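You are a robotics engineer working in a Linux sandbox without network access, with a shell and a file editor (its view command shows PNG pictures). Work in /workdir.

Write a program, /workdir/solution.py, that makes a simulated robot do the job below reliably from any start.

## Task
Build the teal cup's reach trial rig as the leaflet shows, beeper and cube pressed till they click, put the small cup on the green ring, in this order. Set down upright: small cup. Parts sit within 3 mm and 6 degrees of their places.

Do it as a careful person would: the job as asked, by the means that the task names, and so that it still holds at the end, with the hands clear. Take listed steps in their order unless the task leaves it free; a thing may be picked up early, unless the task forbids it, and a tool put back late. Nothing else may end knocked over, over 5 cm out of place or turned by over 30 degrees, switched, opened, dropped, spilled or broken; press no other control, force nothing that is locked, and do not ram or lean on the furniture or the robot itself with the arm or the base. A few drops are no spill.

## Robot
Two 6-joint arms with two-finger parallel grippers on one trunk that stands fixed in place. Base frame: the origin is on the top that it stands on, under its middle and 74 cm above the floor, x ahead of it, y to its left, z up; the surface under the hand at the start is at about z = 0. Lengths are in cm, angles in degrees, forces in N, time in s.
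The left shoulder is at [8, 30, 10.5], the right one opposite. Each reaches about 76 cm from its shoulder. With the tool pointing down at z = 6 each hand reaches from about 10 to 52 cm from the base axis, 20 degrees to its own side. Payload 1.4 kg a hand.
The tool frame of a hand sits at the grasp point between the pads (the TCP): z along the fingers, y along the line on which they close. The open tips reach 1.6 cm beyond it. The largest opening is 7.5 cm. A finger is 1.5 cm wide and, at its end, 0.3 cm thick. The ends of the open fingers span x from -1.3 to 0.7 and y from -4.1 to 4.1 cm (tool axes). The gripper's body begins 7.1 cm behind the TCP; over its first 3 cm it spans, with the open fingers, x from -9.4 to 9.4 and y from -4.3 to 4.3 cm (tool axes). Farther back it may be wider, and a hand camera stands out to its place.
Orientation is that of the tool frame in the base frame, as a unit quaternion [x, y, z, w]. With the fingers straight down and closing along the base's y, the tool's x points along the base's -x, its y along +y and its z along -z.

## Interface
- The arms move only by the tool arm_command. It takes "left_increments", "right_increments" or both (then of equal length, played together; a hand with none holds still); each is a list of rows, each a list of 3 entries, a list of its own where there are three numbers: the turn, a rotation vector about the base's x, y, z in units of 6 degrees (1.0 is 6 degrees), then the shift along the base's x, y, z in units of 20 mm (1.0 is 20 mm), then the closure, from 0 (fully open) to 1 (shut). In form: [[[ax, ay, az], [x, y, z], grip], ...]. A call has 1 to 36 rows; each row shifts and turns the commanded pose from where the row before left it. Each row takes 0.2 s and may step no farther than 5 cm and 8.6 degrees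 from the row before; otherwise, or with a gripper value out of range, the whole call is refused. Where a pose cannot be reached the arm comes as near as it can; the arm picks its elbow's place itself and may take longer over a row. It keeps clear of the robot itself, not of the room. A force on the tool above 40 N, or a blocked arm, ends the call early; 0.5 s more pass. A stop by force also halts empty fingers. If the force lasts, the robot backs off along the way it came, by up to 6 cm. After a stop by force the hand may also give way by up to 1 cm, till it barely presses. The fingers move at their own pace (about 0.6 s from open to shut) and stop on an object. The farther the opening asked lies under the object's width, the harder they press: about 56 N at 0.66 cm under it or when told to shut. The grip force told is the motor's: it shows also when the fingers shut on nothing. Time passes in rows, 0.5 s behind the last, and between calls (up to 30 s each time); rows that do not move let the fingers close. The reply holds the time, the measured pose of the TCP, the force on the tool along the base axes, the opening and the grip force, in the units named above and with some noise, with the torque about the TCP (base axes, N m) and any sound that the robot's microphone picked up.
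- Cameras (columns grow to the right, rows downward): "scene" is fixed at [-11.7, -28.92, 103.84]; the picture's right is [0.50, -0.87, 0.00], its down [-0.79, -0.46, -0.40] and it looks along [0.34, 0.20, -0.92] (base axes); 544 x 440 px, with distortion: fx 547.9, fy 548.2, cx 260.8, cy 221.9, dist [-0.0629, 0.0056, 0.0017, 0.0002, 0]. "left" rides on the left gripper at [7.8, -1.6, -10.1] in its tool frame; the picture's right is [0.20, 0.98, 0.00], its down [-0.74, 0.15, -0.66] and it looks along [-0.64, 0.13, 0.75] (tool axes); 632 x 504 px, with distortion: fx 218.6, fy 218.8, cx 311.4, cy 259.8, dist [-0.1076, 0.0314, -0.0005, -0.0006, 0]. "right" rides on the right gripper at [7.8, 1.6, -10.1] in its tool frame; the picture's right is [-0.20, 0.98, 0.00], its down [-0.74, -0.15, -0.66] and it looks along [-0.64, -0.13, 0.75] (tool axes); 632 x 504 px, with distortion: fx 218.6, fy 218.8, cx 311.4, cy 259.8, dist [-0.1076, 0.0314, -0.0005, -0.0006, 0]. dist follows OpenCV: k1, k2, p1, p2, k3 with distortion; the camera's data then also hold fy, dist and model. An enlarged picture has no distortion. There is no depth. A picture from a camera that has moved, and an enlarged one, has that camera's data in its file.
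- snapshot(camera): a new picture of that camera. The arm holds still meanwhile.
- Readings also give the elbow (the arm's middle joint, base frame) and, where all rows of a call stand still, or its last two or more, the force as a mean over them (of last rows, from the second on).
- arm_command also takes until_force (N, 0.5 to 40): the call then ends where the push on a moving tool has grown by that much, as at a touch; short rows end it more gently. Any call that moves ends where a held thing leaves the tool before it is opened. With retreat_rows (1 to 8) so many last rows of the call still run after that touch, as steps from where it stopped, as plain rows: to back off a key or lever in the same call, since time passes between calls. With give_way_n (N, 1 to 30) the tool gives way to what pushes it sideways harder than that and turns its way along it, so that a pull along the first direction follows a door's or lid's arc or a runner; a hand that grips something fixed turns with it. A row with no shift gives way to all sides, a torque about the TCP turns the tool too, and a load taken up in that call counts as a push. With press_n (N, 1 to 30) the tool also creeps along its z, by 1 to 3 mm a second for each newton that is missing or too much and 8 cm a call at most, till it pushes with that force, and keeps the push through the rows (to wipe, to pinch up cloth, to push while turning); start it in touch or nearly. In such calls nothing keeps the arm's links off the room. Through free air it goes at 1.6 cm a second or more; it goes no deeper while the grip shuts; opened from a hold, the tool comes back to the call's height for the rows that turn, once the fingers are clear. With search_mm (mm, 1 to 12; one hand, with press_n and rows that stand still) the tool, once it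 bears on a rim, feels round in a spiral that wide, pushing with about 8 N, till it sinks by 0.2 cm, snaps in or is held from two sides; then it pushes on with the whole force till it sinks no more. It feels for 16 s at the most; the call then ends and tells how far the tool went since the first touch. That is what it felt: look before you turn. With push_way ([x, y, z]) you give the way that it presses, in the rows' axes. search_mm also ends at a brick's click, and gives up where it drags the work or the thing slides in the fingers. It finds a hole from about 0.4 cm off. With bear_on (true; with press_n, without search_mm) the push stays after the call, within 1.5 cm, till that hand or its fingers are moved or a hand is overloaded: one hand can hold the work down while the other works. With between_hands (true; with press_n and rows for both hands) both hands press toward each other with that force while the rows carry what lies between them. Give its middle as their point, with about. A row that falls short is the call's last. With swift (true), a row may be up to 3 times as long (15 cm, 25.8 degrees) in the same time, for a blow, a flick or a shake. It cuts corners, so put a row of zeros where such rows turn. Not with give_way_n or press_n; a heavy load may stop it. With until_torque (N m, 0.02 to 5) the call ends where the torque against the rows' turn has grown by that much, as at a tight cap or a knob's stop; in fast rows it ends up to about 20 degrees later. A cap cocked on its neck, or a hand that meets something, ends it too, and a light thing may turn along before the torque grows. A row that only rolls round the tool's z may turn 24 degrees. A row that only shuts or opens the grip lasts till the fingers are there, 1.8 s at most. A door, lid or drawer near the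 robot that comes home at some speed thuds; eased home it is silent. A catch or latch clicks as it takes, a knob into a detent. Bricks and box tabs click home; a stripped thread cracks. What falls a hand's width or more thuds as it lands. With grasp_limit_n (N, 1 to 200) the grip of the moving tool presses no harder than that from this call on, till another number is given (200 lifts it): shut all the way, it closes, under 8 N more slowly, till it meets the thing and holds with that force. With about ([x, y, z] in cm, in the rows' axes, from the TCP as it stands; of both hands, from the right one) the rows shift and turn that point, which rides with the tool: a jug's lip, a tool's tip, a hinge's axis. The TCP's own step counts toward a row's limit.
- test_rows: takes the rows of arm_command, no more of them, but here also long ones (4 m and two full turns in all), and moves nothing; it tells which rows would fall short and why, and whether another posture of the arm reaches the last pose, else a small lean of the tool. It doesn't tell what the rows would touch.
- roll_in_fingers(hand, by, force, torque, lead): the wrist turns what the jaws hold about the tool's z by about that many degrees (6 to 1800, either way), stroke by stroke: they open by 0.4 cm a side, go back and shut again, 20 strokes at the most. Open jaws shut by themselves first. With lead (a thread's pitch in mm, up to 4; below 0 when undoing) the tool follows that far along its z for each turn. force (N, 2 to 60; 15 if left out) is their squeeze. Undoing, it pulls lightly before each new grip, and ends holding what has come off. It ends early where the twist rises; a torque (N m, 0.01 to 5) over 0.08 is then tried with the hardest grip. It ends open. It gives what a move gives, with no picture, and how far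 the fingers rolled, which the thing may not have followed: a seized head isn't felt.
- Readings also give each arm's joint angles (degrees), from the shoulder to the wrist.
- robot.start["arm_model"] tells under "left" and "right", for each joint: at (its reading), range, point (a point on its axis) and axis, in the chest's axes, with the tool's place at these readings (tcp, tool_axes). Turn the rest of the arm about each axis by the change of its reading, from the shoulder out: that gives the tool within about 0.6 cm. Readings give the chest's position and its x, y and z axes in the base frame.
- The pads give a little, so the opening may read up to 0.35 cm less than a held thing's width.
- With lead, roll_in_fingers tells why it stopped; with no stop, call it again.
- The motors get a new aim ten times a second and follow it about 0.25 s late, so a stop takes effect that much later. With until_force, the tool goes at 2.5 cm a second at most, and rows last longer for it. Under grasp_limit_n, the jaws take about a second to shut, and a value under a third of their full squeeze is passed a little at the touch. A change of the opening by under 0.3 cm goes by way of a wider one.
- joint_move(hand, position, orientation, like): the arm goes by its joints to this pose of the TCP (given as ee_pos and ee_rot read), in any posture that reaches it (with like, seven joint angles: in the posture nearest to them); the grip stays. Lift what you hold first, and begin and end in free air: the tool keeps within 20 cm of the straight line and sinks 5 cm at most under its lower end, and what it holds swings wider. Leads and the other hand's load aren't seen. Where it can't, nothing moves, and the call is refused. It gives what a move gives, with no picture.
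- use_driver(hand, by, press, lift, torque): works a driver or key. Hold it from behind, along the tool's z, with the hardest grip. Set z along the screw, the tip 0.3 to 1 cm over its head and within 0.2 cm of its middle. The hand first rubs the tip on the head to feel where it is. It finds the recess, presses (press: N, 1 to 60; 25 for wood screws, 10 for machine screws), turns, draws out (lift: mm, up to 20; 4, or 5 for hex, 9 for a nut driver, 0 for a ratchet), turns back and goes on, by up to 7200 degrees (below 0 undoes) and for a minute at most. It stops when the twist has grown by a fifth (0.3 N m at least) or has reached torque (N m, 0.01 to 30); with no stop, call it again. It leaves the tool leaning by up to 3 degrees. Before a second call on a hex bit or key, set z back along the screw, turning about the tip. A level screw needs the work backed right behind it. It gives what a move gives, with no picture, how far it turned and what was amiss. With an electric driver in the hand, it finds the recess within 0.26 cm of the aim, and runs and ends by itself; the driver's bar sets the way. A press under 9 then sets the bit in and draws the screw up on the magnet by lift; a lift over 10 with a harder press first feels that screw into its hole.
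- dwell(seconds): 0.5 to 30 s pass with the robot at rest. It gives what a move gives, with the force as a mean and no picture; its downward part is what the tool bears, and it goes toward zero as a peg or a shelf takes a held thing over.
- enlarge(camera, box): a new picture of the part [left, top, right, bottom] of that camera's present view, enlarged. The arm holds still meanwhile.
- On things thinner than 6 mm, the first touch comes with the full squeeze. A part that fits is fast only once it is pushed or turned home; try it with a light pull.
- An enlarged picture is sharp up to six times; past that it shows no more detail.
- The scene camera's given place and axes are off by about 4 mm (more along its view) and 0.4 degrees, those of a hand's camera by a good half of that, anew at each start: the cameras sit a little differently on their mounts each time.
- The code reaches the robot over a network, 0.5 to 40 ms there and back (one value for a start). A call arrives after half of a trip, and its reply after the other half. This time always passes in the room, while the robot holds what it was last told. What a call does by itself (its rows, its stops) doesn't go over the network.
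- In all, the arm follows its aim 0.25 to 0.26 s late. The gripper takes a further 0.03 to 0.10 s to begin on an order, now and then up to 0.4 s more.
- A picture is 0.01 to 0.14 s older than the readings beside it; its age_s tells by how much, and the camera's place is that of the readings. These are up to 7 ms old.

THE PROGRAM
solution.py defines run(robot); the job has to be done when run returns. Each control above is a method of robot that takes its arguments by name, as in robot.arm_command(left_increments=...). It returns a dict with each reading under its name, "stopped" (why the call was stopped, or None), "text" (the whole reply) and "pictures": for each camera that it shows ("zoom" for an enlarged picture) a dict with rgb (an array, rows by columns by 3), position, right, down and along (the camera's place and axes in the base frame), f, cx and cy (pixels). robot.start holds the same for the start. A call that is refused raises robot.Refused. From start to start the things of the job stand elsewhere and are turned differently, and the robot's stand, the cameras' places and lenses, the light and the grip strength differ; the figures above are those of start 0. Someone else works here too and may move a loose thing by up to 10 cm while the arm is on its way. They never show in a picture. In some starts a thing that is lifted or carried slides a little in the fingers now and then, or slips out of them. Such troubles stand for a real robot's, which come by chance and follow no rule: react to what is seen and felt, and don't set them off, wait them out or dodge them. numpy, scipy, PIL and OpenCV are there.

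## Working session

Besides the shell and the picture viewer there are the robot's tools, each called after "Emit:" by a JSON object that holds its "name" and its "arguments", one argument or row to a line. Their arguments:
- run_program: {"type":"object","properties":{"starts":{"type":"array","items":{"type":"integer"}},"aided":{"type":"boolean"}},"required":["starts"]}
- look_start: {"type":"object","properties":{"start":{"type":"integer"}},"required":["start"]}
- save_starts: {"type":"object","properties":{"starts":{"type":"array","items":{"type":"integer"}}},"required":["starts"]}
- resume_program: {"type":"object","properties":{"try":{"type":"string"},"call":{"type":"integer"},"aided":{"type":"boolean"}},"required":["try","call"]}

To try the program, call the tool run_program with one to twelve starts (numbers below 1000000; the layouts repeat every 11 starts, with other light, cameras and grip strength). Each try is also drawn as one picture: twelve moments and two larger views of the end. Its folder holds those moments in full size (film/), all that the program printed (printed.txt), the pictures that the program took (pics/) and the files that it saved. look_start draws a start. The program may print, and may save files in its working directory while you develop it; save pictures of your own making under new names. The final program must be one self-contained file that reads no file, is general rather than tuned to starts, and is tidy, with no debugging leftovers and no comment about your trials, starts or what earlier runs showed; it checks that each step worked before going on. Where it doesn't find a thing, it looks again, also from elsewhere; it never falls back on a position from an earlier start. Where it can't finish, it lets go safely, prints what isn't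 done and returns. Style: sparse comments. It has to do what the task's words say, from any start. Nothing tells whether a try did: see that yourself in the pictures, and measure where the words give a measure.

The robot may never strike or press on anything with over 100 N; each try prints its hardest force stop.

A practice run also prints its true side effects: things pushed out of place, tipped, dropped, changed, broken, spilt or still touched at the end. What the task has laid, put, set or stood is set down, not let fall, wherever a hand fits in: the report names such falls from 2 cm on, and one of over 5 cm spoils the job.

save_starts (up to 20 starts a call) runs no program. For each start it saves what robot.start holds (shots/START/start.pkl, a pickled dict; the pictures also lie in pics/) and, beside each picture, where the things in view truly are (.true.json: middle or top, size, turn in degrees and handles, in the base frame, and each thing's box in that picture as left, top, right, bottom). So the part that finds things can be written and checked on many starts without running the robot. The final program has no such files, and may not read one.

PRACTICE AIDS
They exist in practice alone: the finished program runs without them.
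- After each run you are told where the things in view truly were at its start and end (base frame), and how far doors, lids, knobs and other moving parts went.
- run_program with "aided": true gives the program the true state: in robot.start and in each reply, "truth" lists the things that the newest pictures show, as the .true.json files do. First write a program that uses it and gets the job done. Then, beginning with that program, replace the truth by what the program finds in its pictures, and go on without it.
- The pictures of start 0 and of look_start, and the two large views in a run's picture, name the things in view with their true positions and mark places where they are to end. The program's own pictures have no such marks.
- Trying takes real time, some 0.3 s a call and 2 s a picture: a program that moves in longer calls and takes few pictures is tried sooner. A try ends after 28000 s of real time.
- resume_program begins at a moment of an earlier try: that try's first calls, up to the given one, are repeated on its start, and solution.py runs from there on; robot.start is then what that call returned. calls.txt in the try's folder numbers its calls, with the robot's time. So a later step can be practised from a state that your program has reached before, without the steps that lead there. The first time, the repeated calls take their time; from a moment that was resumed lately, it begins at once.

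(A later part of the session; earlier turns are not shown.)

```bash
cd /workdir; cat src/d_arm.py src/e_world.py
```

```text
# ---------------------------------------------------------------- the arm

JOINTS = [0, 1, 3, 4, 5, 6]
TRAIL = np.array([0.2, 0.36, 0.45, 0.36, 0.36, 0.34])       # degrees by which friction lets a joint trail its command
STIFFNESS = np.array([80, 80, 80, 10, 10, 10]) * DEG        # N m per degree
LOADS = np.triu(np.tile([1.3, 1.0, 0.5, 1.0], (4, 1))) * 0.0981

# What the readings don't show: joint offsets, sag per N m, the foot's place, and a remainder that changes with posture.
OFFSET, SAG, FOOT, REST = slice(0, 6), slice(6, 10), slice(10, 16), slice(16, 22)
ERROR_MEAN = np.r_[np.zeros(6), 0.05, -0.1, 0.6, 0.65, np.zeros(12)]
ERROR_SIGMA = np.r_[np.full(6, 2.0), 0.15, 0.2, 0.4, 0.5, spread(0.5, 0.7), spread(0.15, 0.35)]


def reading_pose(reply, hand="right"):
    T = frame(reply[hand + "_ee_pos"])
    T[:3, :3] = Rotation.from_quat(reply[hand + "_ee_rot"]).as_matrix()
    return T


def increments(poses, closure):
    steps = twist_between(poses[:-1], poses[1:])
    return [[(step[3:] / DEG / 6).tolist(), (step[:3] / 2).tolist(), float(closure)] for step in steps]


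class Kinematics:
    """Joint angles are in degrees, as read; all methods also take stacks of them."""

    def __init__(self, start):
        model, chest = start["arm_model"]["right"], np.array(start["chest position"])
        self.home = np.array(model["at"])[JOINTS]
        self.low, self.high = (np.array(model["range"])[JOINTS] + [1.2, -1.2]).T
        self.points, self.axes = np.array(model["point"])[JOINTS] + chest, np.array(model["axis"])[JOINTS]
        self.axes /= norm(self.axes)[:, None]
        self.tool = frame(np.array(model["tcp"]) + chest)
        self.tool[:3, :3] = Rotation.from_matrix(np.transpose(model["tool_axes"])).as_matrix()
        self.error = ERROR_MEAN.copy()

    def chain(self, q):
        """The joints' places and axes, and the tool's pose, as the robot reckons them."""
        links = np.zeros(q.shape + (4, 4)) + np.eye(4)
        links[..., :3, :3] = turn(self.axes * (q - self.home)[..., None] * DEG)
        links[..., :3, 3] = self.points - apply(links, self.points)
        for j in range(1, 6):
            links[..., j, :, :] = links[..., j - 1, :, :] @ links[..., j, :, :]
        return apply(links, self.points), (links[..., :3, :3] @ self.axes[..., None])[..., 0], links[..., 5, :, :] @ self.tool

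    def true_chain(self, q, error=None):
        """The same, where they really are."""
        error = self.error if error is None else error
        points, axes, T = self.chain(q)
        masses = np.concatenate([(points[..., 1:4, :] + points[..., 2:5, :]) / 2, apply(T, [-4, 0, -12])[..., None, :]], -2)
        levers = masses[..., None, :, :] - points[..., 1:5, None, :]
        torque = ((np.cross(UP, levers) * axes[..., 1:5, None, :]).sum(-1) * LOADS).sum(-1)
        bent = q + error[..., OFFSET]
        bent[..., 1:5] += error[..., SAG] * torque
        points, axes, T = self.chain(bent)
        foot = nudged(frame(self.points[0]), error[..., FOOT]) @ frame(-self.points[0])
        return apply(foot[..., None, :, :], points), axes @ np.swapaxes(foot[..., :3, :3], -1, -2), nudged(foot @ T, error[..., REST])

    def pose(self, q, error=None):
        return self.true_chain(q, error)[2]

    @staticmethod
    def jacobian(points, axes, at):
        return np.swapaxes(np.concatenate([np.cross(axes, at[..., None, :] - points), axes], -1), -1, -2) * DEG

    def solve(self, targets, tip=(0, 0, 0), start=None):
        """Joint angles for tool poses, and how far they miss. Out of reach, the tool leans to keep its point tip in place."""
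        shift = frame(tip)
        targets = targets @ shift
        if start is None:
            way = targets[..., :2, 3] - self.points[0, :2]
            bearing = np.arctan2(way[..., 1], way[..., 0]) / DEG
            yaw = np.arctan2(-targets[..., 0, 1], targets[..., 1, 1]) / DEG
            start = np.stack(np.broadcast_arrays(bearing, 20.0, 90.0, 70.0, 90.0, wrap(bearing - yaw)), -1)
        q = np.clip(start + np.zeros(targets.shape[:-2] + (6,)), self.low, self.high)
        weight = np.array([1, 1, 1, 2.5, 2.5, 6])
        for _ in range(25):
            points, axes, T = self.true_chain(q)
            miss = twist_between(T @ shift, targets)
            J = self.jacobian(points, axes, apply(T, tip)) * weight[:, None]
            push = ((miss * weight)[..., None] * J).sum(-2)
            free = ~((q >= self.high) & (push > 0) | (q <= self.low) & (push < 0))
            J = J * free[..., None, :]
            step = np.linalg.solve(np.swapaxes(J, -1, -2) @ J + 1e-5 * np.eye(6), (push * free)[..., None])[..., 0]
            if np.abs(step).max() < 0.005:
                break
            q = np.clip(q + step / np.maximum(1, np.abs(step).max(-1, keepdims=True) / 20), self.low, self.high)
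        return q, norm(miss[..., :3]) + 10 * norm(miss[..., 3:])


class Arm(Kinematics):
    """Moves the right arm, allowing for the friction in its soft joints."""

    SUBSETS = (np.arange(1, 64)[:, None] >> np.arange(6)) & 1

    def __init__(self, robot):
        super().__init__(robot.start)
        self.robot, self.closure, self.sounds = robot, 0.0, []
        self.read(robot.start)
        self.aim, self.bias = self.q.copy(), np.array([0, 0, -0.3, 0.15, 0, 0])

    def read(self, reply):
        """Joint angles from all the rounded readings together."""
        q = np.array(reply["right_joint angles"])[JOINTS]
        points, axes, T = self.chain(q)
        noise = spread(0.012, 0.06)
        J = self.jacobian(points, axes, T[:3, 3]) / noise[:, None]
        self.q = q + np.linalg.solve(J.T @ J + np.eye(6) / 0.035 ** 2, J.T @ (twist_between(T, reading_pose(reply)) / noise))
        self.opening, self.stopped = reply["right_grip_width"], reply.get("stopped")
        self.force = np.array(reply.get("right_mean force") or reply["right_contact_force"])
        self.reply = reply

    @property
    def now(self):
        return self.pose(self.q)

    def command(self, aims, stride=3.0, rests=1, **options):
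        """Leads the commanded joint angles through aims."""
        rows = [self.aim]
        for aim in aims:
            between = self.chain(np.linspace(rows[-1], aim, 9))[2]
            steps = twist_between(between[:-1], between[1:])
            count = np.ceil(8 * max(norm(steps[:, :3]).max() / stride, norm(steps[:, 3:]).max() / DEG / min(7.5, 2.5 * stride), 1e-6))
            rows.extend(np.linspace(rows[-1], aim, int(count) + 1)[1:])
        rows = np.array(rows + rows[-1:] * rests)
        for first in range(0, len(rows) - 1, 36):
            part = rows[first:first + 37]
            self.read(self.robot.arm_command(right_increments=increments(self.chain(part)[2], self.closure), **options))
            self.aim = part[-1]
            if self.stopped:
                self.aim = self.q + self.bias
                return

    def follow(self, path, stride=3.0, free=True):
        """Moves through joint angles, with each command far enough ahead to overcome friction."""
        path = np.clip(path, self.low, self.high)
        steps = np.diff(np.vstack([self.q, path]), axis=0)
        leads = np.sign(steps) * (np.abs(steps) > 0.02) * TRAIL
        self.command(path + self.bias + leads, stride)
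        if free and self.stopped:
            raise Trouble(f"the arm was stopped: {self.stopped}")
        if free:
            self.bias += 0.6 * np.clip(path[-1] - self.q, -1, 1) * (leads[-1] != 0)

    def straight(self, target, tip=(0, 0, 0), stride=1.5, free=True):
        """Moves the tool's point tip along a straight line."""
        start = self.now @ frame(tip)
        twist = twist_between(start, target @ frame(tip))
        count = int(np.ceil(max(norm(twist[:3]) / stride, norm(twist[3:]) / DEG / 4, 1e-6)))
        shares = np.r_[0.05 / max(norm(twist[:3]), 0.5), np.arange(1, count + 1) / count]
        poses = nudged(start, shares[:, None] * twist) @ inverse(frame(tip))
        self.follow(self.solve(poses, tip, self.q)[0], 1.2 * stride, free)

    def nudge(self, target, tip, tolerance, free=True):
        """One step toward a nearby pose by the fewest joints that will do, since each joint that slips adds scatter."""
        points, axes, T = self.true_chain(self.q)
        miss = twist_between(T @ frame(tip), target @ frame(tip)) / tolerance
        J = self.jacobian(points, axes, apply(T, tip)) / tolerance[:, None] * self.SUBSETS[:, None]
        steps = np.linalg.solve(np.swapaxes(J, 1, 2) @ J + 0.05 * np.eye(6), (miss @ J)[..., None])[..., 0]
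        steps = np.clip(self.q + steps, self.low, self.high) * self.SUBSETS - self.q * self.SUBSETS
        cost = norm(miss - (J @ steps[..., None])[..., 0]) ** 2 + 0.07 ** 2 * (J ** 2).sum((1, 2))
        self.follow([self.q + steps[cost.argmin()]], 0.5, free)

    def settle(self, target, tip, tolerance, tries=7):
        """Works the tool to within tolerance of a nearby pose, or of the nearest that it can reach."""
        target = self.pose(self.solve(target, tip, self.q)[0])
        for attempt in range(tries + 1):
            miss = norm(twist_between(self.now @ frame(tip), target @ frame(tip)) / tolerance)
            if miss < 1 + 0.1 * attempt or attempt == tries:
                return miss
            self.nudge(target, tip, tolerance)

    def push(self, force, tip, seconds=0.4):
        """Bears on what the tool's point tip touches with that force, and with none in other directions."""
        points, axes, T = self.true_chain(self.q)
        torque = np.asarray(force) @ self.jacobian(points, axes, apply(T, tip))[:3] / DEG / 100
        aim = np.clip(self.q + self.bias + torque / STIFFNESS, self.low - 1, self.high + 1)
        self.command([aim], 1.0, int(seconds / 0.2))

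    def jaws(self, opening, **options):
        self.closure = np.clip(1 - opening / 7.5, 0, 1)
        self.command([], rests=2, **options)


# ---------------------------------------------------------------- what is where

ANCHORS = {"base": slice(22, 25), "board": slice(25, 28)}
PLANAR = [0, 1, 5]
WORK_AREA = np.array([[7.0, -75.0], [41.0, 28.0]])
ENOUGH = dict(base=0.5, board=0.0, beeper=0.4, post=0.35, screen=0.4, rail=0.4, cube=0.35, cup=0.25)


def planar(shift, yaw):
    return spread([shift, shift, 0], [0, 0, yaw])


class World:
    """The things on the table and the arm's errors, kept up to date by a Kalman filter on fits to hand camera pictures."""

    def __init__(self, robot, arm):
        self.robot, self.arm = robot, arm
        self.things, self.held, self.grip = {}, None, None
        self.covariance = np.diag(np.r_[ERROR_SIGMA, np.full(6, 1e-4)] ** 2)
        self.last_q, self.views = arm.q, [View(robot.start["pictures"]["right"])]
        self.eye = inverse(reading_pose(robot.start)) @ self.views[0].told

    @property
    def camera(self):
        return self.arm.now @ self.eye

    def calibrate(self, views):
        """Finds where the camera really sits on the hand, from the fingers in its pictures."""
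        tool, solids = tool_frame((0, 0, 50)), hand_shape(self.arm.opening, paint="dark")
        fingers = Thing("fingers", tool, solids[:2] + solids[3:5] + solids[6:])
        fit = Fit(views, tool @ self.eye, [fingers], [fingers], {"camera": np.diag(spread(0.2, 0.2))}, {}).search().refine()
        if fit.support(fingers)[0] > 0.3:
            self.eye = inverse(tool) @ fit.camera

    def take(self, thing):
        thing.carrier, self.held, self.grip = "camera", thing, inverse(self.arm.now) @ thing.pose

    def leave(self, carrier=None):
        self.carry()
        self.held.carrier, self.held = carrier, None

    def carry(self):
        if self.held:
            self.held.pose = self.arm.now @ self.grip

    def put(self, thing, pose):
        for rider in self.things.values():
            if rider.carrier is thing:
                rider.pose = pose @ inverse(thing.pose) @ rider.pose
        thing.pose = pose

    def unsettle(self, name, shift, yaw):
        self.covariance[ANCHORS[name], ANCHORS[name]] += np.diag(planar(shift, yaw)[PLANAR] ** 2)

    def ground(self, place):
        for name, top in (("board", BOARD_TOP), ("base", PLATE_TOP)):
            under = self.things.get(name)
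            if under and (np.abs(apply(inverse(under.pose), place)[:2]) < under.high[:2]).all():
                return top
        return 0.0

    def snapshot(self):
        kept = 0.97 * np.exp(-norm(self.arm.q - self.last_q) / 30)
        self.arm.error[REST] *= kept
        self.covariance[REST] *= kept
        self.covariance[:, REST] *= kept
        self.covariance[REST, REST] += np.diag((1 - kept ** 2) * ERROR_SIGMA[REST] ** 2)
        self.last_q, self.views = self.arm.q, [View(self.robot.snapshot(camera="right")["pictures"]["right"])]

    def enlarge(self, points):
        """Adds an enlarged picture of these points to the latest snapshot."""
        view = self.views[0]
        pixels = np.clip(view.project(apply(inverse(self.camera), points)), 0, view.size)
        low, high = pixels.min(0), pixels.max(0)
        size = view.size * np.clip(((high - low + 24) / view.size).max(), 0.2, 0.7)
        corner = np.clip((low + high - size) / 2, 0, view.size - size)
        reply = self.robot.enlarge(camera="right", box=[int(v) for v in (*corner, *(corner + size))])
        self.views.append(View(reply["pictures"]["zoom"]))

    def hand(self):
        return Thing("hand", self.arm.now, hand_shape(self.arm.opening, 0.08), "camera")

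    def fit(self, used, own):
        """A fit to the latest pictures, ready to be run, with the filter's doubts as its shared errors."""
        self.carry()
        root = np.linalg.cholesky(self.covariance + 1e-12 * np.eye(28))
        probes = self.arm.pose(np.tile(self.arm.q, (22, 1)), self.arm.error + 1e-4 * np.eye(22)) @ self.eye
        shared = {"camera": twist_between(self.camera, probes).T / 1e-4 @ root[:22]}
        shared.update({self.things[name]: np.eye(6)[:, PLANAR] @ root[rows] for name, rows in ANCHORS.items() if name in self.things})
        fit = Fit(self.views, self.camera, [*self.things.values(), self.hand()], used, shared, own)
        fit.root = root
        return fit

    def accept(self, fit):
        self.arm.error = self.arm.error + fit.root[:22] @ fit.state[:28]
        self.arm.error[REST] += twist_between(self.arm.now, fit.camera @ inverse(self.eye))
        self.covariance = fit.root @ np.linalg.inv(fit.information)[:28, :28] @ fit.root.T
        if self.held:
            self.grip = inverse(self.arm.now) @ self.held.pose

    @staticmethod
    def shows(fit, thing):
        share, count = fit.support(thing)
        return count > 8 and share >= ENOUGH[thing.kind]

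    def check(self, needed, own, helpers=(), search=True):
        """Refits things near where they should be. Returns those that the pictures don't bear out; then nothing is changed."""
        fit = self.fit([*needed, *helpers], own)
        fit = fit.search().refine() if search else fit.refine((8, 5, 3, 2))
        missing = [thing for thing in needed if not self.shows(fit, thing)]
        if missing:
            fit.undo()
        else:
            self.accept(fit)
        return missing

    def seek(self, thing, group=None):
        """Searches the whole snapshot for a thing standing upright, or for the group of things that stand on it."""
        group = group or [thing]
        kept = {t: t.pose for t in self.things.values()}, self.covariance.copy()
        others = [t for t in self.things.values() if t not in group and t.carrier is not thing and t.kind not in ANCHORS]
        maps = paint_maps(self.views[0], self.camera, others + [self.hand()])
        at_origin = [Thing(t.name, inverse(thing.pose) @ t.pose) for t in group]
        bounds = np.c_[WORK_AREA, [0, 0 if thing.kind in ANCHORS else BOARD_TOP], [-180, 180]]
        if thing.kind in ANCHORS:
            self.unsettle(thing.name, 0.8, 3.0)
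            own = {t: planar(0.1, 0.5) for t in group if t is not thing}
        else:
            own = {thing: planar(0.8, 6.0)}
        results = []
        for pose, _ in likely_poses(self.views[0], self.camera, maps, at_origin, *bounds, 5):
            pose[2, 3] = 0 if thing.kind in ANCHORS else self.ground(pose[:3, 3])
            self.put(thing, pose)
            fit = self.fit(group + [thing], own).search().refine()
            if sum(self.shows(fit, t) for t in group) > len(group) / 2:
                results.append((np.mean([fit.support(t)[0] for t in group]), fit, fit.state))
            for t, old in kept[0].items():
                t.pose = old
            if results and results[-1][0] > 0.65:
                break
        if not results:
            self.covariance = kept[1]
            return False
        _, fit, state = max(results, key=lambda result: result[0])
        fit.set(state)
        self.accept(fit)
        return True
```

```bash
cd /workdir; cat src/f_plan.py src/g_job.py
```

```text
# ---------------------------------------------------------------- keeping clear

ROUND = ("beeper", "cup")
# Middle and half sizes of what is not surveyed: the robot's own feet and mast, the table, and its far side.
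FIXTURES = [((0, 0, 0), (5.5, 5.5, 3)), ((0, 0, 0), (2, 2, 90)), ((6, -30, 0), (4.5, 4.5, 12)), ((6, 30, 0), (6, 6, 40)),
            ((0, 0, -5), (200, 200, 5)), ((60, 0, 0), (19, 200, 8)), ((65, 0, 0), (20, 200, 27))]


def hand_balls(opening):
    """The gripper and its camera as balls in the tool frame: x, y, z, radius."""
    balls = [(x, y, -9.0, 2.2) for x in (-7.2, -4.2, -1.0) for y in (-4, 0, 4)]
    balls += [(-4.4, 0, -13, 3.6), (-4.4, 0, -17, 3.6), (7.8, 1.6, -10.8, 2.2), (4.5, 1, -13, 2.0), (1, 0.5, -14, 2.0)]
    for z in (1.35, 0.4, -0.8, -2.2, -3.7, -5.3):
        front, back, inner, outer = (np.interp(-z, -FINGER[:, 0], FINGER[:, k]) for k in range(1, 5))
        radius = max(0.25, (outer - inner) / 2)
        balls += [(x, side * (opening / 2 + inner + radius), z, radius) for side in (-1, 1)
                  for x in np.linspace(front - radius, back + radius, int((front - back) / 1.6) + 2)]
    return np.array(balls)


def hull_points(thing):
    counts = np.ceil((thing.high - thing.low) / 1.8).astype(int) + 1
    points = np.stack(np.meshgrid(*map(np.linspace, thing.low, thing.high, counts)), -1).reshape(-1, 3)
    points = points[((points == thing.low) | (points == thing.high)).any(1)]
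    if thing.kind in ROUND:
        points[:, :2] /= np.maximum(1, norm(points[:, :2]) / thing.high[0])[:, None]
    return points


class Planner:
    def __init__(self, arm, world):
        self.arm, self.world = arm, world

    def boxes(self, without):
        """Obstacles as boxes: frames, half sizes and the rounding of their upright edges."""
        boxes = [(frame(middle), half, 0) for middle, half in FIXTURES]
        for thing in self.world.things.values():
            if thing is not self.world.held and thing is not without:
                for part in thing.solids if thing.kind in ANCHORS else [thing]:
                    low, high = (thing.low, thing.high) if part is thing else (part.corners.min(0), part.corners.max(0))
                    rounded = thing.kind in ROUND or isinstance(part, Tube)
                    boxes.append((thing.pose @ frame((low + high) / 2), (high - low) / 2, rounded * (high - low)[0] / 2))
        return [np.array(column, np.float32) for column in zip(*boxes)]

    def clearances(self, q, opening, without=None):
        """For a stack of postures, how far the arm and what it holds stay from each obstacle."""
        balls = hand_balls(opening)
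        if self.world.held:
            load = apply(self.world.grip, hull_points(self.world.held))
            balls = np.vstack([balls, np.c_[load, np.zeros(len(load))]])
        points, _, T = self.arm.true_chain(q)
        links = np.concatenate([np.linspace(points[:, 2], points[:, 3], 6, axis=1), points[:, 4:5]], 1)
        centres = np.concatenate([apply(T[:, None], balls[:, :3]), links], 1).astype(np.float32)
        radii = np.r_[balls[:, 3], np.full(links.shape[1], 3.8)]
        gaps = []
        for pose, half, rounding in zip(*self.boxes(without)):
            out = np.abs((centres - pose[:3, 3]) @ pose[:3, :3]) - half
            side = np.hypot(*np.maximum(out[..., :2] + rounding, 0).T).T - rounding + np.minimum(out[..., :2].max(-1) + rounding, 0)
            gap = np.hypot(np.maximum(side, 0), np.maximum(out[..., 2], 0)) + np.minimum(np.maximum(side, out[..., 2]), 0)
            gaps.append((gap - radii).min(1))
        return np.transpose(gaps)

    def rate(self, poses, opening, tip=(0, 0, 0), without=None):
        """Postures for tool poses, and a cost for falling short, nearing a joint's limit or crowding something."""
        q, miss = self.arm.solve(poses, tip)
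        margin = np.minimum(q - self.arm.low, self.arm.high - q)
        gaps = self.clearances(q.reshape(-1, 6), opening, without).reshape(miss.shape + (-1,))
        crowding = (np.maximum(1.3 - gaps, 0) ** 2).sum(-1) + 20 * np.maximum(0.15 - gaps, 0).max(-1)
        return q, 3 * miss + (np.maximum(1 - margin / 8, 0) ** 2).sum(-1) + crowding

    def route(self, goal, opening):
        """Joint angles that lead to goal clear of everything: straight there if possible, else by one or two detours."""
        start = self.arm.q
        needed = np.minimum(self.clearances(np.array([start, goal]), opening).min(0), 1.8) - 0.2

        def shortfall(path):
            ends = np.vstack([start, path])
            samples = np.vstack([np.linspace(a, b, int(np.abs(b - a).max() / 2) + 3) for a, b in zip(ends, ends[1:])])
            return (needed - self.clearances(samples, opening)).max()

        best = shortfall([goal]), [goal]
        if best[0] <= 0:
            return best[1]
        random = np.random.default_rng(4)
        shares = np.sort(random.choice([0, 0, 0.25, 0.5, 0.75, 1, 1], (400, 2)), axis=1)
        poses = self.arm.pose(start + shares[..., None] * (goal - start))
        scale = random.uniform(0.1, 1, (400, 1, 1))
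        shifts = (random.normal(size=(400, 1, 6)) + 0.4 * random.normal(size=(400, 2, 6))) * scale * spread([7, 7, 0], [0, 0, 15])
        shifts[..., 2] = np.maximum(random.uniform(8, 27, (400, 1)) - poses[..., 2, 3], 0)
        vias, _ = self.arm.solve(nudged(poses, shifts), start=start + shares[..., None] * (goal - start))
        paths = np.concatenate([vias, np.tile(goal, (400, 1, 1))], 1)
        free = (self.clearances(vias.reshape(-1, 6), opening) >= needed).all(1).reshape(-1, 2).all(1)
        length = norm(np.diff(paths, axis=1, prepend=np.tile(start, (400, 1, 1)))).sum(1)
        for path in paths[free][np.argsort(length[free])]:
            best = min(best, (shortfall(path), path), key=lambda pair: pair[0])
            if best[0] <= 0:
                break
        if best[0] > 0.7:
            raise Trouble("no clear way was found for the arm")
        return best[1]

    def viewpoints(self, spot):
        """Postures from which the hand camera looks down on a spot, best first and each from another side."""
        poses = np.array([tool_frame((0, 0, height), yaw, lean)
                          for yaw in range(-90, 121, 30) for lean in (-10, 0, 15, 30) for height in (17.5, 21)])
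        eyes, rays = apply(poses, self.world.eye[:3, 3]), poses[:, :3, :3] @ np.array([-0.2, 0, 1])
        poses[:, :2, 3] = spot[:2] - (eyes - rays * eyes[:, 2:] / rays[:, 2:])[:, :2]
        q, cost = self.rate(poses, self.arm.opening)
        cost = (cost + norm(q - self.arm.q) / 150 + norm(rays[:, :2]) + 0.5 * np.abs(poses[:, 0, 1])).reshape(8, -1)
        q = q.reshape(8, -1, 6)[np.arange(8), cost.argmin(1)]
        return [q[k] for k in np.argsort(cost.min(1)) if cost[k].min() < 8]


# ---------------------------------------------------------------- the job

class Part:
    """How to handle a kind of part.

    The pads hold it grip_height above its underside, across width, at one of leans (the first is liked best).
    It looks the same after a turn by period. It meets its seat entry above its place, and is pressed home with force.
    """

    def __init__(self, grip_height, width, leans, period, lift, entry, force, clicks=False, squeeze=200):
        self.__dict__.update(locals())


PARTS = dict(
    beeper=Part(2.55, 3.92, (0, 10, -10), 15, 2.5, 0.6, 30, clicks=True),
    post=Part(9.4, 2.0, (25, 15, 35, 5, -5), 90, 3.0, 2.2, 10),
    screen=Part(5.0, 0.45, (15, 25, 5, -5, 35), 180, 3.2, 8.8, 5),
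    rail=Part(2.05, 2.85, (10, 0, 20, -10, 30), 180, 3.0, 1.03, 12),
    cube=Part(2.3, 3.6, (15, 25, 5, 35, -5), 90, 3.0, 1.2, 30, clicks=True),
    cup=Part(5.6, 6.6, (20, 30, 10, 0, 40, -10), 15, 3.5, 0.38, 3, squeeze=18))
IN_HAND = spread([0.15, 0.05, 0.15], [0.5, 1.5, 0.5])


class Job:
    def __init__(self, robot):
        self.robot, self.arm = robot, Arm(robot)
        self.world = World(robot, self.arm)
        self.planner, self.things = Planner(self.arm, self.world), self.world.things
        self.sockets = {}

    # ---- moving and looking

    def park_left_arm(self):
        start = reading_pose(self.robot.start, "left")
        shoulder = frame((6, 30, 0))
        poses = [raised(start, 3 * k) for k in range(2)]
        poses += [shoulder @ frame(yaw=5 * k) @ inverse(shoulder) @ poses[-1] for k in range(1, 8)]
        self.robot.arm_command(left_increments=increments(np.array(poses), 0))

    def travel(self, q, opening=None):
        if opening is not None:
            self.arm.closure = 1 - opening / 7.5
        self.arm.follow(self.planner.route(q, max(self.arm.opening, opening or 0)))

    def survey(self):
        """Finds the base, the board with the parts on it, and the cup."""
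        world = self.world
        first = world.views[0]
        for rank in range(3):
            for y in (-30, -2, -52, 14):
                self.travel(self.planner.viewpoints(np.array([22, y]))[rank])
                world.snapshot()
                if first:
                    world.calibrate([first, world.views[0]])
                    first = None
                self.recognise()
                if all(name in self.things for name in ("base", "board", "cup")):
                    return
        raise Trouble("not found: " + ", ".join(name for name in ("base", "board", "cup") if name not in self.things))

    def recognise(self):
        if "base" in self.things:
            self.world.check([self.things["base"]], {})
        for name in ("base", "board", "cup"):
            if name not in self.things:
                thing = Thing(name, frame((0, 0, 0)))
                parts = [Thing(n, frame((*at, BOARD_TOP)), carrier=thing) for n, at in KIT.items()] if name == "board" else []
                self.things.update({t.name: t for t in [thing] + parts})
                if not self.world.seek(thing, [part for part in parts if part.kind != "post"]):
                    for t in [thing] + parts:
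                        del self.things[t.name]

    def in_hand_doubt(self, scale):
        """The ways in which the held thing may have shifted between the pads."""
        tool = self.arm.now
        axes, lever = tool[:3, :3], apply(tool, self.world.grip[:3, 3]) - tool[:3, 3]
        return np.block([[axes, np.cross(axes.T, lever).T], [np.zeros((3, 3)), axes]]) * IN_HAND * scale

    def find(self, thing):
        """Looks for a thing that isn't where it was: in the latest picture first, then from other places."""
        if self.world.seek(thing):
            return
        spots = [thing.place.copy()] * 3 + [np.array([22, y]) for y in (-30, -2, -52, 14)]
        for k, spot in enumerate(spots):
            options = self.planner.viewpoints(spot)
            if options:
                self.travel(options[k % 3 % len(options) if k < 3 else 0])
                self.world.snapshot()
                if self.world.seek(thing):
                    return
        raise Trouble(f"the {thing.name} was not found")

    def see_loose(self, thing, close=True):
        """Measures a part where it stands. False if it had to be looked for elsewhere."""
        world = self.world
        helpers = [t for t in self.things.values() if t is not thing and norm(t.place - thing.place) < 22 and t.kind != "cup"]
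        own = {t: planar(0.05, 0.3) for t in helpers if t.kind not in ANCHORS}
        own[thing] = spread([0.3, 0.3, 0.03], [0.3, 0.3, 2.0])
        world.snapshot()
        if world.check([thing], own, helpers):
            self.find(thing)
            return False
        if close:
            world.enlarge(apply(thing.pose, hull_points(thing)))
            own[thing] = spread([0.1, 0.1, 0.03], [0.3, 0.3, 1.0])
            world.check([thing], own, helpers, search=False)
        return True

    def see_seat(self, close=True):
        """Measures the held part against the rig. False if the base had to be looked for elsewhere."""
        world, base = self.world, self.things["base"]
        held, mounted = world.held, [t for t in self.things.values() if t.carrier is base]
        own = {t: self.play(t) for t in mounted}
        world.snapshot()
        missing = world.check([base, held], {**own, held: self.in_hand_doubt(1)}, mounted)
        if held in missing:
            missing = world.check([base, held], {**own, held: self.in_hand_doubt(4)}, mounted)
        if held in missing:
            raise Trouble(f"the {held.name} is not seen in the hand")
        if missing:
            self.find(base)
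            return False
        if close:
            foot = hull_points(held)
            foot = foot[foot[:, 2] < 2.5]
            world.enlarge(np.vstack([apply(held.pose, foot), apply(raised(held.pose, -2), foot)]))
            world.check([base, held], {**own, held: self.in_hand_doubt(0.5)}, mounted, search=False)
        return True

    @staticmethod
    def play(thing):
        return spread(0.03, [0.6, 0.6, 1.0]) if thing.kind == "post" else spread([0.1, 0.1, 0.05], 0.5)

    # ---- where the parts belong

    def seat(self, thing):
        base = self.things["base"].pose
        if thing.kind in ("beeper", "cup"):
            return base @ frame((*(BEEPER_SEAT if thing.kind == "beeper" else CUP_SEAT), PLATE_TOP))
        if thing.kind == "post":
            return base @ frame((self.sockets[thing.name] * POST_X, POST_Y, PLATE_TOP))
        if thing.kind == "cube":
            return self.things["rail"].pose @ frame((0, 0, 1.8))
        left, right = (apply(self.things[name].pose, POST_LENGTH * UP) for name in sorted(self.sockets, key=self.sockets.get))
        return frame((left + right) / 2 - PARTS[thing.kind].entry * UP, np.arctan2(*(right - left)[1::-1]) / DEG)

    # ---- picking up

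    def choose_grasp(self, thing):
        """The tool's pose in the part's frame that suits both where it stands and where it goes."""
        part, seat = PARTS[thing.kind], self.seat(thing)
        grasps = np.array([[tool_frame((0, 0, part.grip_height), yaw, lean) @ frame((0.2, 0, 0))
                            for yaw in range(0, 360, part.period)] for lean in part.leans])
        opening, top = min(7.5, part.width + 2), self.clear_height(thing)
        q, there = self.planner.rate(thing.pose @ grasps, opening)
        there += 0.3 * self.planner.rate(raised(thing.pose, max(top, part.lift)) @ grasps, opening)[1]
        seated, here = self.planner.rate(seat @ grasps, opening - 0.6, without=thing)
        here += self.planner.rate(raised(seat, part.entry + 0.3) @ grasps, part.width, without=thing)[1]
        cost = there[:, :, None] + here[:, None, :] + np.abs(q[:, :, None, 5] - seated[:, None, :, 5]) / 300
        cost += (np.abs(q[..., 5]) / 300 + 0.15 * np.arange(len(part.leans))[:, None])[..., None]
        lean, yaw, _ = np.unravel_index(cost.argmin(), cost.shape)
        return grasps[lean, yaw]

    @staticmethod
    def clear_height(thing):
        """How far above its grasp the fingertips are well over a part."""
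        return thing.high[2] - PARTS[thing.kind].grip_height + 1.7 + 1.8

    def pick(self, thing):
        arm, world, part = self.arm, self.world, PARTS[thing.kind]
        tolerance = spread([0.1, 0.1, 0.12], [0.8, 0.8, 1.0])
        for _ in range(5):
            grasp, above = self.choose_grasp(thing), self.clear_height(thing)
            self.travel(arm.solve(raised(thing.pose @ grasp, above))[0], min(7.5, part.width + 2.2))
            if not self.see_loose(thing):
                continue
            upright = frame(thing.place, yaw_of(thing.pose))
            arm.straight(raised(upright @ grasp, above - 1.4))
            arm.settle(raised(upright @ grasp, above - 1.4), (0, 0, 0), 2 * tolerance, 3)
            arm.straight(upright @ grasp)
            world.snapshot()
            if world.check([thing], {thing: planar(0.15, 1.0)}, [self.things["board"]]):
                arm.straight(raised(arm.now, above))
                continue
            arm.settle(frame(thing.place, yaw_of(thing.pose)) @ grasp, (0, 0, 0), tolerance, 4)
            world.take(thing)
            arm.jaws(0, grasp_limit_n=part.squeeze)
            if abs(arm.opening - part.width) < 0.45:
                world.grip[1, 3] = 0
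                arm.straight(raised(arm.now, part.lift), stride=1.0)
                return
            arm.jaws(min(7.5, part.width + 2.2))
            world.leave()
            arm.straight(raised(arm.now, above))
        raise Trouble(f"the {thing.name} could not be picked up")

    # ---- putting in place

    def choose_turn(self, thing):
        """Which of the part's like turns on its seat suits the arm best."""
        part, tip = PARTS[thing.kind], self.world.grip[:3, 3]
        turns = np.array([frame(yaw=yaw) for yaw in range(0, 360, part.period)])
        poses = self.seat(thing) @ turns @ inverse(self.world.grip)
        held, self.world.held = self.world.held, None
        q, cost = self.planner.rate(poses, min(7.5, part.width + 1.4), tip, without=thing)
        cost += self.planner.rate(raised(poses, part.entry + 0.3), part.width, tip, without=thing)[1]
        self.world.held = held
        return turns[(cost + np.abs(q[:, 5] - self.arm.q[5]) / 300).argmin()]

    def height(self, thing):
        self.world.carry()
        return thing.place[2] - self.seat(thing)[2, 3]

    def place(self, thing):
        arm, world, part = self.arm, self.world, PARTS[thing.kind]
        slim = thing.kind in ("screen", "rail")
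        tolerance = spread([0.045, 0.045, 0.12], [0.7, 0.7, 0.35 if slim else 20 if thing.kind in ROUND else 1.0])

        def target(height):
            return raised(self.seat(thing), height) @ twist @ inverse(world.grip)

        for attempt in range(8):
            if attempt == 0 or moved:
                twist = self.choose_turn(thing)
                self.travel(arm.solve(target(part.entry + 1.6), world.grip[:3, 3])[0])
                moved = not self.see_seat()
                if moved:
                    continue
            tip = world.grip[:3, 3]
            arm.straight(target(part.entry + 0.35), tip, stride=1.0)
            arm.settle(target(part.entry + 0.3), tip, 2 * tolerance, 3)
            moved = not self.see_seat()
            if moved:
                continue
            tip = world.grip[:3, 3]
            arm.settle(target(part.entry + 0.3), tip, tolerance)
            arm.nudge(target(part.entry - 0.35), tip, tolerance * [1, 1, 1, 2, 2, 1], free=False)
            if self.height(thing) > part.entry - 0.2:
                arm.push(-6 * UP, tip)
            if self.height(thing) < part.entry - 0.2:
                break
            arm.straight(target(part.entry + 0.5), tip, stride=1.0)
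        else:
            raise Trouble(f"the {thing.name} did not go into its place")
        arm.straight(target(0), tip, stride=0.8, free=False)
        for force in np.linspace(min(part.force, 6), part.force, 4):
            arm.push(-force * UP, tip)
        arm.push(-1 * UP, tip)
        world.leave(self.things["base"])
        arm.jaws(min(7.5, part.width + 1.4))
        arm.straight(raised(arm.now, self.clear_height(thing)), stride=1.0)
        world.unsettle("base", 0.1, 0.5)
        world.snapshot()
        base = self.things["base"]
        mounted = [t for t in self.things.values() if t.carrier is base]
        world.check([base, thing], {**{t: self.play(t) for t in mounted}, thing: spread(0.15, 1.5)}, mounted)

    def steps(self):
        """The parts in the leaflet's order; the nearer post goes first, into the socket that lies farther from the board."""
        base, board = self.things["base"], self.things["board"]
        posts = sorted(("post 1", "post 2"), key=lambda name: norm(self.things[name].place - base.place))
        far = -np.sign(apply(inverse(base.pose), board.place)[0])
        self.sockets = {posts[0]: far, posts[1]: -far}
        return ["beeper", *posts, "screen", "rail", "cube", "cup"]

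    def run(self):
        self.park_left_arm()
        self.survey()
        for name in self.steps():
            self.pick(self.things[name])
            self.place(self.things[name])


def run(robot):
    Job(robot).run()
```

```bash
cd /workdir; cat debug.py dev.py sec.sh stat.py mont.py
```

```text
# ================= DEBUG (not part of the final program)
import pickle, time, traceback, sys
np.set_printoptions(precision=2, suppress=True, linewidth=200)
LOG = []; STATE = dict(n=0, call=0, truth=None, job=None, pic=0)
def _draw(fit, k):
    v = fit.views[k]; im = v.rgb[:, :, ::-1].astype('u1').copy()
    for o in fit.found:
        if o.view is v:
            good = (o.quality > 0.3) & (np.abs(o.error()) < 1.2)
            for p, g in zip(o.pixels, good):
                cv2.circle(im, tuple(np.rint(p * 16).astype(int)), 14, (0, 255, 0) if g else (255, 0, 255), -1, cv2.LINE_AA, 4)
    return im
class Spy:
    def __init__(s, r): s.r = r; s.start = r.start; s.Refused = r.Refused
    def __getattr__(s, name):
        f = getattr(s.r, name)
        def g(**kw):
            out = f(**kw); STATE['call'] += 1
            if out.get('truth'): STATE['truth'] = out['truth']
            LOG.append((name, kw, {k: v for k, v in out.items() if k != 'pictures'}))
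            extra = [l for l in out.get('text', '').split('\n') if l and not l.startswith(('time', 'left', 'right', 'chest', 'taken')) and 'times; it has' not in l]
            if extra or out.get('stopped'): print('   !!', STATE['call'], name, out.get('stopped'), extra)
            return out
        return g
def _wrap(cls, name, after, before=None):
    f = getattr(cls, name)
    def g(s, *a, **k):
        pre = before(s, *a, **k) if before else None
        out = f(s, *a, **k); after(s, out, pre, *a, **k); return out
    setattr(cls, name, g)
def _rel(job):
    t = job.world.held
    if not t: return ''
    job.world.carry(); S = job.seat(t); d = apply(inverse(S), t.place)
    tw = twist_between(S, t.pose)
    return f'rel {d} tilt {t.pose[:2, 2] / DEG} yaw {wrap(yaw_of(t.pose) - yaw_of(S), PARTS[t.kind].period):.1f}' if norm(d[:2]) < 2 else ''
def _cmd(s, out, pre, aims, *a, **k):
    LOG.append(('state', s.aim.copy(), s.q.copy(), s.bias.copy(), pre))
    if VERBOSE: print(f'    [{STATE["call"]}] {sys._getframe(3).f_code.co_name if sys._getframe(2).f_code.co_name=="follow" else sys._getframe(2).f_code.co_name} at {s.now[:3,3]} lead {s.aim - s.q} F {s.force} w {s.opening} {_rel(STATE["job"])}')
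_wrap(Arm, 'command', _cmd, lambda s, *a, **k: (s.aim.copy(), s.q.copy()))
def _refine(s, out, pre, *a, **k):
    STATE['n'] += 1
    txt = ' '.join(f'{s.things[k].name}:{s.support(s.things[k])[0]:.2f}/{s.support(s.things[k])[1]:.0f}' for k in s.used)
    tw = twist_between(s.first['camera'], s.camera)
    print(f'  fit{STATE["n"]} [{STATE["call"]}] v{len(s.views)} {txt} dcam {tw[:3]} {tw[3:] / DEG}')
    cv2.imwrite(f'fit{STATE["n"]:03d}.jpg', _draw(s, len(s.views) - 1))
_wrap(Fit, 'refine', _refine)
def _accept(s, out, pre, fit):
    if s.held: print('     grip', s.grip[:3, 3], 'd', twist_between(pre, s.grip) / spread(1, 1), _rel(STATE['job']))
_wrap(World, 'accept', _accept, lambda s, fit: s.grip)
def _snap(s, out, pre):
    a = s.arm; LOG.append(('world', STATE['call'], dict(q=a.q.copy(), error=a.error.copy(), cov=s.covariance.copy(), eye=s.eye, opening=a.opening, grip=s.grip, held=s.held and s.held.name,
        things={n: (t.pose, getattr(t.carrier, 'name', t.carrier)) for n, t in s.things.items()})))
_wrap(World, 'snapshot', _snap)
def _say(tag):
    def f(s, *a, **k): print(f'== {tag} {a[0].name if a else ""} call {STATE["call"]} t={s.arm.reply["time"]} cpu={time.process_time():.0f}')
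    return f
def _placed(s, out, pre, t):
    S = s.seat(t); print('   placed', t.name, apply(inverse(S), t.place), t.pose[:2, 2] / DEG, 'err', s.arm.error[:10])
    if t.name.split()[0] == STOP_AFTER and (t.kind != 'post' or all(s.things[n].carrier is s.things['base'] for n in s.sockets)): raise SystemExit
_wrap(Job, 'pick', lambda *a, **k: None, _say('pick')); _wrap(Job, 'place', _placed, _say('place'))
def _surveyed(s, *a, **k): print({n: (t.place.round(1).tolist(), round(yaw_of(t.pose))) for n, t in s.things.items()})
_wrap(Job, 'survey', _surveyed)
_wrap(Job, 'choose_grasp', lambda s, out, pre, t: print('   grasp yaw', round(np.arctan2(-(t.pose @ out)[0, 1], (t.pose @ out)[1, 1]) / DEG), 'lean', round(-np.arcsin(out[2, 0]) / DEG)))
_wrap(Job, '__init__', lambda s, *a, **k: STATE.update(job=s))
_run = run
def run(robot):
    out = sys.stdout; sys.stdout = open('debug.txt', 'w'); end = 'OK'
    try: _run(Spy(robot))
    except SystemExit: pass
    except Exception as e: traceback.print_exc(file=sys.stdout); end = repr(e)
    finally:
        pickle.dump((LOG, {k: v for k, v in robot.start.items() if k != 'pictures'}), open('log.pkl', 'wb'))
        sys.stdout.close(); sys.stdout = out; print(end)
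import glob,json,pickle,os,time,sys
for f in sorted(glob.glob('/workdir/src/[a-z]_*.py')): exec(compile(open(f).read(),f,'exec'))
from mont import mont
np.set_printoptions(precision=2,suppress=True,linewidth=170)
def loadpic(f):
    f=f[:-4] if f.endswith('.png') else f
    P=json.load(open(f+'.json')); P['rgb']=cv2.imread(f+'.png')[:,:,::-1].copy(); return P
NAMES={'trial base':'base','slotted post':'post','orange screen':'screen','top rail':'rail','marker cube':'cube','blue beeper':'beeper','small cup':'cup'}
def truth_things(tr):
    out={}
    for t in tr:
        if t['name'] in NAMES:
            n=NAMES[t['name']]
            if n=='post': n='post 2' if 'post 1' in out else 'post 1'
            out[n]=Thing(n,frame([*t['centre'][:2],t['foot_top_z'][0]],t['yaw']))
    if all(k in out for k in KIT):
        A=np.array([KIT[k] for k in KIT]); B=np.array([out[k].place[:2] for k in KIT]); a=A-A.mean(0); b=B-B.mean(0)
        yaw=np.arctan2((a[:,0]*b[:,1]-a[:,1]*b[:,0]).sum(),(a*b).sum())/DEG
        T=frame((0,0,0),yaw); T[:2,3]=B.mean(0)-T[:2,:2]@A.mean(0); out['board']=Thing('board',T)
    return out
def draw(fit,k=0,s=1,outs=None):
    v=fit.views[k]; im=cv2.resize(v.rgb[:,:,::-1].astype('u1'),None,fx=s,fy=s,interpolation=cv2.INTER_CUBIC)
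    for o in (fit.found if outs is None else outs):
        if o.view is v:
            good=(o.quality>0.3)&(np.abs(o.error())<1.2) if hasattr(o,'quality') else np.ones(len(o.pixels),bool)
            for p,g in zip(o.pixels,good):
                cv2.circle(im,tuple(np.rint(((p+.5)*s-.5)*16).astype(int)),16 if s==1 else 22,(0,255,0) if g else (255,0,255),-1,cv2.LINE_AA,4)
    return im
def meas(r,h='right'):
    T=np.eye(4); T[:3,3]=r[h+'_ee_pos']; T[:3,:3]=Rotation.from_quat(r[h+'_ee_rot']).as_matrix(); return T
def shots_of(d):
    log=pickle.load(open(d+'/log.pkl','rb')); files=sorted(f for f in glob.glob(d+'/pics/*.png') if '/000_' not in f)
    out=[]; k=0
    for tag,cmd,r,p in log[1:]:
        if tag=='go': last=r
        if tag in('snap','zoom'):
            P=loadpic(files[k]); k+=1
            if tag=='snap': out.append(dict(r=last,cmd=cmd,views=[View(P)],truth=r.get('truth')))
            else: out[-1]['views'].append(View(P))
    return log[0][2],out

class FakeRobot:
    def __init__(s,start): s.start=start
def looks(d):
    """(call, world, truth) for each snapshot of a debug run."""
    LOG,st=pickle.load(open(d+'/log.pkl','rb')); st['pictures']={'right':loadpic(d+'/pics/000_right')}; truth=None
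    for e in LOG:
        if e[0]=='snapshot': truth=e[2].get('truth')
        if e[0]=='world':
            c,s=e[1],e[2]
            def make(c=c,s=s):
                r=FakeRobot(st); a=Arm(r); a.q=s['q']; a.error=s['error'].copy(); a.opening=s['opening']; w=World(r,a); w.covariance=s['cov'].copy(); w.eye=s['eye']
                w.things={n:Thing(n,p) for n,(p,_) in s['things'].items()}
                for n,(_,k) in s['things'].items(): w.things[n].carrier=w.things.get(k,k)
                w.held=w.things.get(s['held']); w.grip=s['grip']; w.views=[View(loadpic(f'{d}/pics/{c:03d}_right'))]
                w.zooms=[View(loadpic(f'{d}/pics/{c+1:03d}_zoom'))] if os.path.exists(f'{d}/pics/{c+1:03d}_zoom.png') else []
                return w
            yield c,s,make,truth
#!/bin/bash
# sec.sh run from to
sed -n "/== $2/,/== $3/p" /workdir/runs/$1/debug.txt | sed 's/ lead \[[^]]*\]//; s/ dcam.*//; s/ [a-z]*\( [12]\)\?:0.00\/0//g; s/ err .*//; s/  */ /g; s/\[ /[/g' | cut -c1-160
import sys,re,glob
for d in sorted(sum((glob.glob('/workdir/runs/'+a+'*') for a in sys.argv[1:]),[])):
    f=d+'/debug.txt'
    try: T=open(f).read()
    except: T=open(d+'/printed.txt').read()
    out=[]
    for sec in T.split('== ')[1:]:
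        if sec.startswith('place'):
            name=sec.split(' call')[0][6:]; m=re.search(r'placed [a-z]+ ?\d? ?\[([^\]]*)\]',sec)
            z=float(m.group(1).split()[2]) if m else float('nan')
            out.append(f"{name[:4]}:v{len(re.findall(r'fit.* v2',sec))}n{sec.count('] nudge')}{'s' if 'snap' in sec else ''}/{z:.2f}")
    print(d.split('/')[-1],' '.join(out))
import cv2,sys,numpy as np
def mont(files,out,cols=3,scale=1.0):
    ims=[cv2.imread(f) if isinstance(f,str) else f for f in files]
    if scale!=1: ims=[cv2.resize(i,None,fx=scale,fy=scale,interpolation=cv2.INTER_AREA if scale<1 else cv2.INTER_CUBIC) for i in ims]
    h=max(i.shape[0] for i in ims); w=max(i.shape[1] for i in ims)
    rows=(len(ims)+cols-1)//cols
    M=np.zeros((rows*h,cols*w,3),np.uint8)
    for k,i in enumerate(ims):
        M[k//cols*h:k//cols*h+i.shape[0],k%cols*w:k%cols*w+i.shape[1]]=i
    cv2.imwrite(out,M)
if __name__=='__main__':
    mont(sys.argv[4:],sys.argv[1],int(sys.argv[2]),float(sys.argv[3]))
```

```bash
cd /workdir; ls runs; ls runs/011_start1 | head; ls runs/011_start1/pics | head -150 | tr '\n' ' '; cat t14.py; python3 stat.py 010 011
```

```text
002_start5
003_start6
004_start10
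004_start2
004_start7
006_start28
007_start1
007_start14
007_start22
007_start5
008_start8
008_start9
009_start0
010_start0
011_start1
011_start14
011_start2
011_start22
011_start3
011_start5
012_start5
calls.txt
debug.txt
film
film.png
fit001.jpg
fit002.jpg
fit003.jpg
fit004.jpg
fit005.jpg
fit006.jpg
000_left.json 000_left.png 000_right.json 000_right.png 000_scene.json 000_scene.png 003_right.json 003_right.png 006_right.json 006_right.png 007_zoom.json 007_zoom.png 011_right.json 011_right.png 020_right.json 020_right.png 021_zoom.json 021_zoom.png 025_right.json 025_right.png 026_zoom.json 026_zoom.png 040_right.json 040_right.png 042_right.json 042_right.png 043_zoom.json 043_zoom.png 048_right.json 048_right.png 056_right.json 056_right.png 057_zoom.json 057_zoom.png 060_right.json 060_right.png 061_zoom.json 061_zoom.png 074_right.json 074_right.png 077_right.json 077_right.png 078_zoom.json 078_zoom.png 083_right.json 083_right.png 092_right.json 092_right.png 093_zoom.json 093_zoom.png 099_right.json 099_right.png 100_zoom.json 100_zoom.png 113_right.json 113_right.png 114_zoom.json 114_zoom.png 133_right.json 133_right.png 136_right.json 136_right.png 137_zoom.json 137_zoom.png 143_right.json 143_right.png 153_right.json 153_right.png 154_zoom.json 154_zoom.png 157_right.json 157_right.png 158_zoom.json 158_zoom.png 169_right.json 169_right.png 172_right.json 172_right.png 173_zoom.json 173_zoom.png 177_right.json 177_right.png 185_right.json 185_right.png 186_zoom.json 186_zoom.png 189_right.json 189_right.png 190_zoom.json 190_zoom.png 207_right.json 207_right.png 209_right.json 209_right.png 212_right.json 212_right.png 213_zoom.json 213_zoom.png 217_right.json 217_right.png 224_right.json 224_right.png 225_zoom.json 225_zoom.png 228_right.json 228_right.png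 229_zoom.json 229_zoom.png 243_right.json 243_right.png 245_right.json 245_right.png 246_zoom.json 246_zoom.png 250_right.json 250_right.png 255_right.json 255_right.png 256_zoom.json 256_zoom.png 261_right.json 261_right.png 262_zoom.json 262_zoom.png 275_right.json 275_right.png from dev import *
ims=[]
for d in ['runs/010_start0']+['runs/011_start%d'%k for k in (1,2,3,5,22)]:
    L=[x for x in looks(d) if x[1]['held']=='cup']
    for c,s,make,tr in L[1:2]:
        w=make(); w.views+=w.zooms; base=w.things['base']; cup=w.things['cup']
        fit=w.fit([base],{}).search().refine(); w.accept(fit)
        T={t['name']:t for t in tr}; ring=apply(base.pose,[*CUP_SEAT,1.4]); dy=yaw_of(base.pose)-T['trial base']['yaw']
        p=ring+apply(frame(yaw=dy),np.array(T['small cup']['centre'])-T['green ring']['top'])-4.05*UP
        f=w.fit([cup],{cup:spread(.3,1.5)}); f.doubt['camera']*=0; f.search().refine()
        print(d,c,'fit-truth centre',apply(cup.pose,4.05*UP)-p-4.05*UP,cup.pose[:2,2]/DEG,T['small cup']['tilt'],T['small cup']['foot_top_z'],np.array(f.support(cup)))
        cup.pose=frame(p); o=[Outline(v,w.camera,f.things,[f.things.index(cup)],9) for v in w.views]; f.found=o
        if d[-1] in '35': ims+=[cv2.resize(draw(f,0,3)[150:900,480:1420],(632,504)),draw(f,1)]
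mont(ims,'tmp/m.png',2)
010_start0 beep:v2n2s/0.09 post:v2n1/-0.13 post:v2n3/-0.09 scre:v2n3/-0.06 rail:v2n4/0.15 cube:v2n2s/0.02 cup:v2n6/0.04
011_start1 beep:v2n3s/0.06 post:v2n2/-0.08 post:v3n18/-0.16 scre:v2n2/-0.01 rail:v2n7/0.19 cube:v2n4s/0.00 cup:v2n6/-0.03
011_start14 beep:v2n3s/0.10 post:v2n3/-0.05 post:v2n1/1.82 scre:v2n5/4.55 rail:v2n11/-0.82 cube:v2n3s/-0.03 cup:v8n69/nan
011_start2 beep:v2n4s/0.03 post:v2n2/-0.10 post:v2n4/-0.08 scre:v2n6/-0.02 rail:v2n3/0.13 cube:v2n2s/-0.02 cup:v3n17/0.05
011_start22 beep:v2n5s/0.07 post:v2n6/-0.14 post:v2n3/-0.08 scre:v2n2/-0.00 rail:v2n1/0.15 cube:v2n4s/-0.02 cup:v2n4/0.07
011_start3 beep:v2n2s/0.09 post:v2n3/-0.00 post:v2n3/-0.17 scre:v2n8/0.42 rail:v2n5/0.13 cube:v2n1s/-0.00 cup:v2n10/0.01
011_start5 beep:v2n3s/0.13 post:v2n7/-0.13 post:v2n4/-0.15 scre:v2n2/0.06 rail:v2n4/0.17 cube:v2n5s/0.03 cup:v9n42/nan
```

View /workdir/start0/pics/000_scene.png

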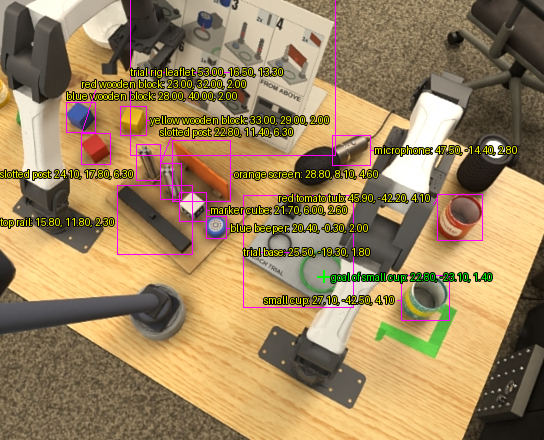

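```bash
cd /workdir; sed -n 200,232p runs/011_start1/calls.txt | cut -c1-200; grep -n '!!' runs/011_start*/debug.txt | cut -c1-220
```

```text
200 265.0 s arm_command
201 266.1 s arm_command
202 267.3 s arm_command
203 268.5 s arm_command
204 269.8 s arm_command
205 271.2 s arm_command
206 272.5 s arm_command
207 273.8 s arm_command
208 275.8 s arm_command
209 276.9 s arm_command
210 279.0 s arm_command
211 279.0 s snapshot
212 285.7 s arm_command
213 285.7 s snapshot
214 285.9 s enlarge
215 287.5 s arm_command
216 289.1 s arm_command
217 289.1 s snapshot
218 290.3 s arm_command
219 291.8 s arm_command
220 293.5 s arm_command
221 298.4 s arm_command
222 298.5 s snapshot
223 299.1 s enlarge
224 301.6 s arm_command
225 302.5 s arm_command
226 303.6 s arm_command
227 303.7 s snapshot
228 304.4 s enlarge
229 306.5 s arm_command
230 307.4 s arm_command
231 308.4 s arm_command
232 309.5 s arm_command
runs/011_start1/debug.txt:39:   !! 26 arm_command None ['heard: snap']
runs/011_start1/debug.txt:263:   !! 205 arm_command None ['heard: snap']
runs/011_start14/debug.txt:35:   !! 23 arm_command None ['heard: snap']
runs/011_start14/debug.txt:220:   !! 167 arm_command None ['heard: snap']
runs/011_start2/debug.txt:38:   !! 26 arm_command None ['heard: snap']
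runs/011_start2/debug.txt:239:   !! 184 arm_command None ['heard: snap']
runs/011_start22/debug.txt:42:   !! 26 arm_command None ['heard: snap']
runs/011_start22/debug.txt:230:   !! 173 arm_command None ['heard: snap']
runs/011_start3/debug.txt:35:   !! 21 arm_command None ['heard: snap']
runs/011_start3/debug.txt:226:   !! 171 arm_command None ['heard: snap']
runs/011_start5/debug.txt:40:   !! 24 arm_command None ['heard: snap']
runs/011_start5/debug.txt:232:   !! 175 arm_command None ['heard: snap']
```

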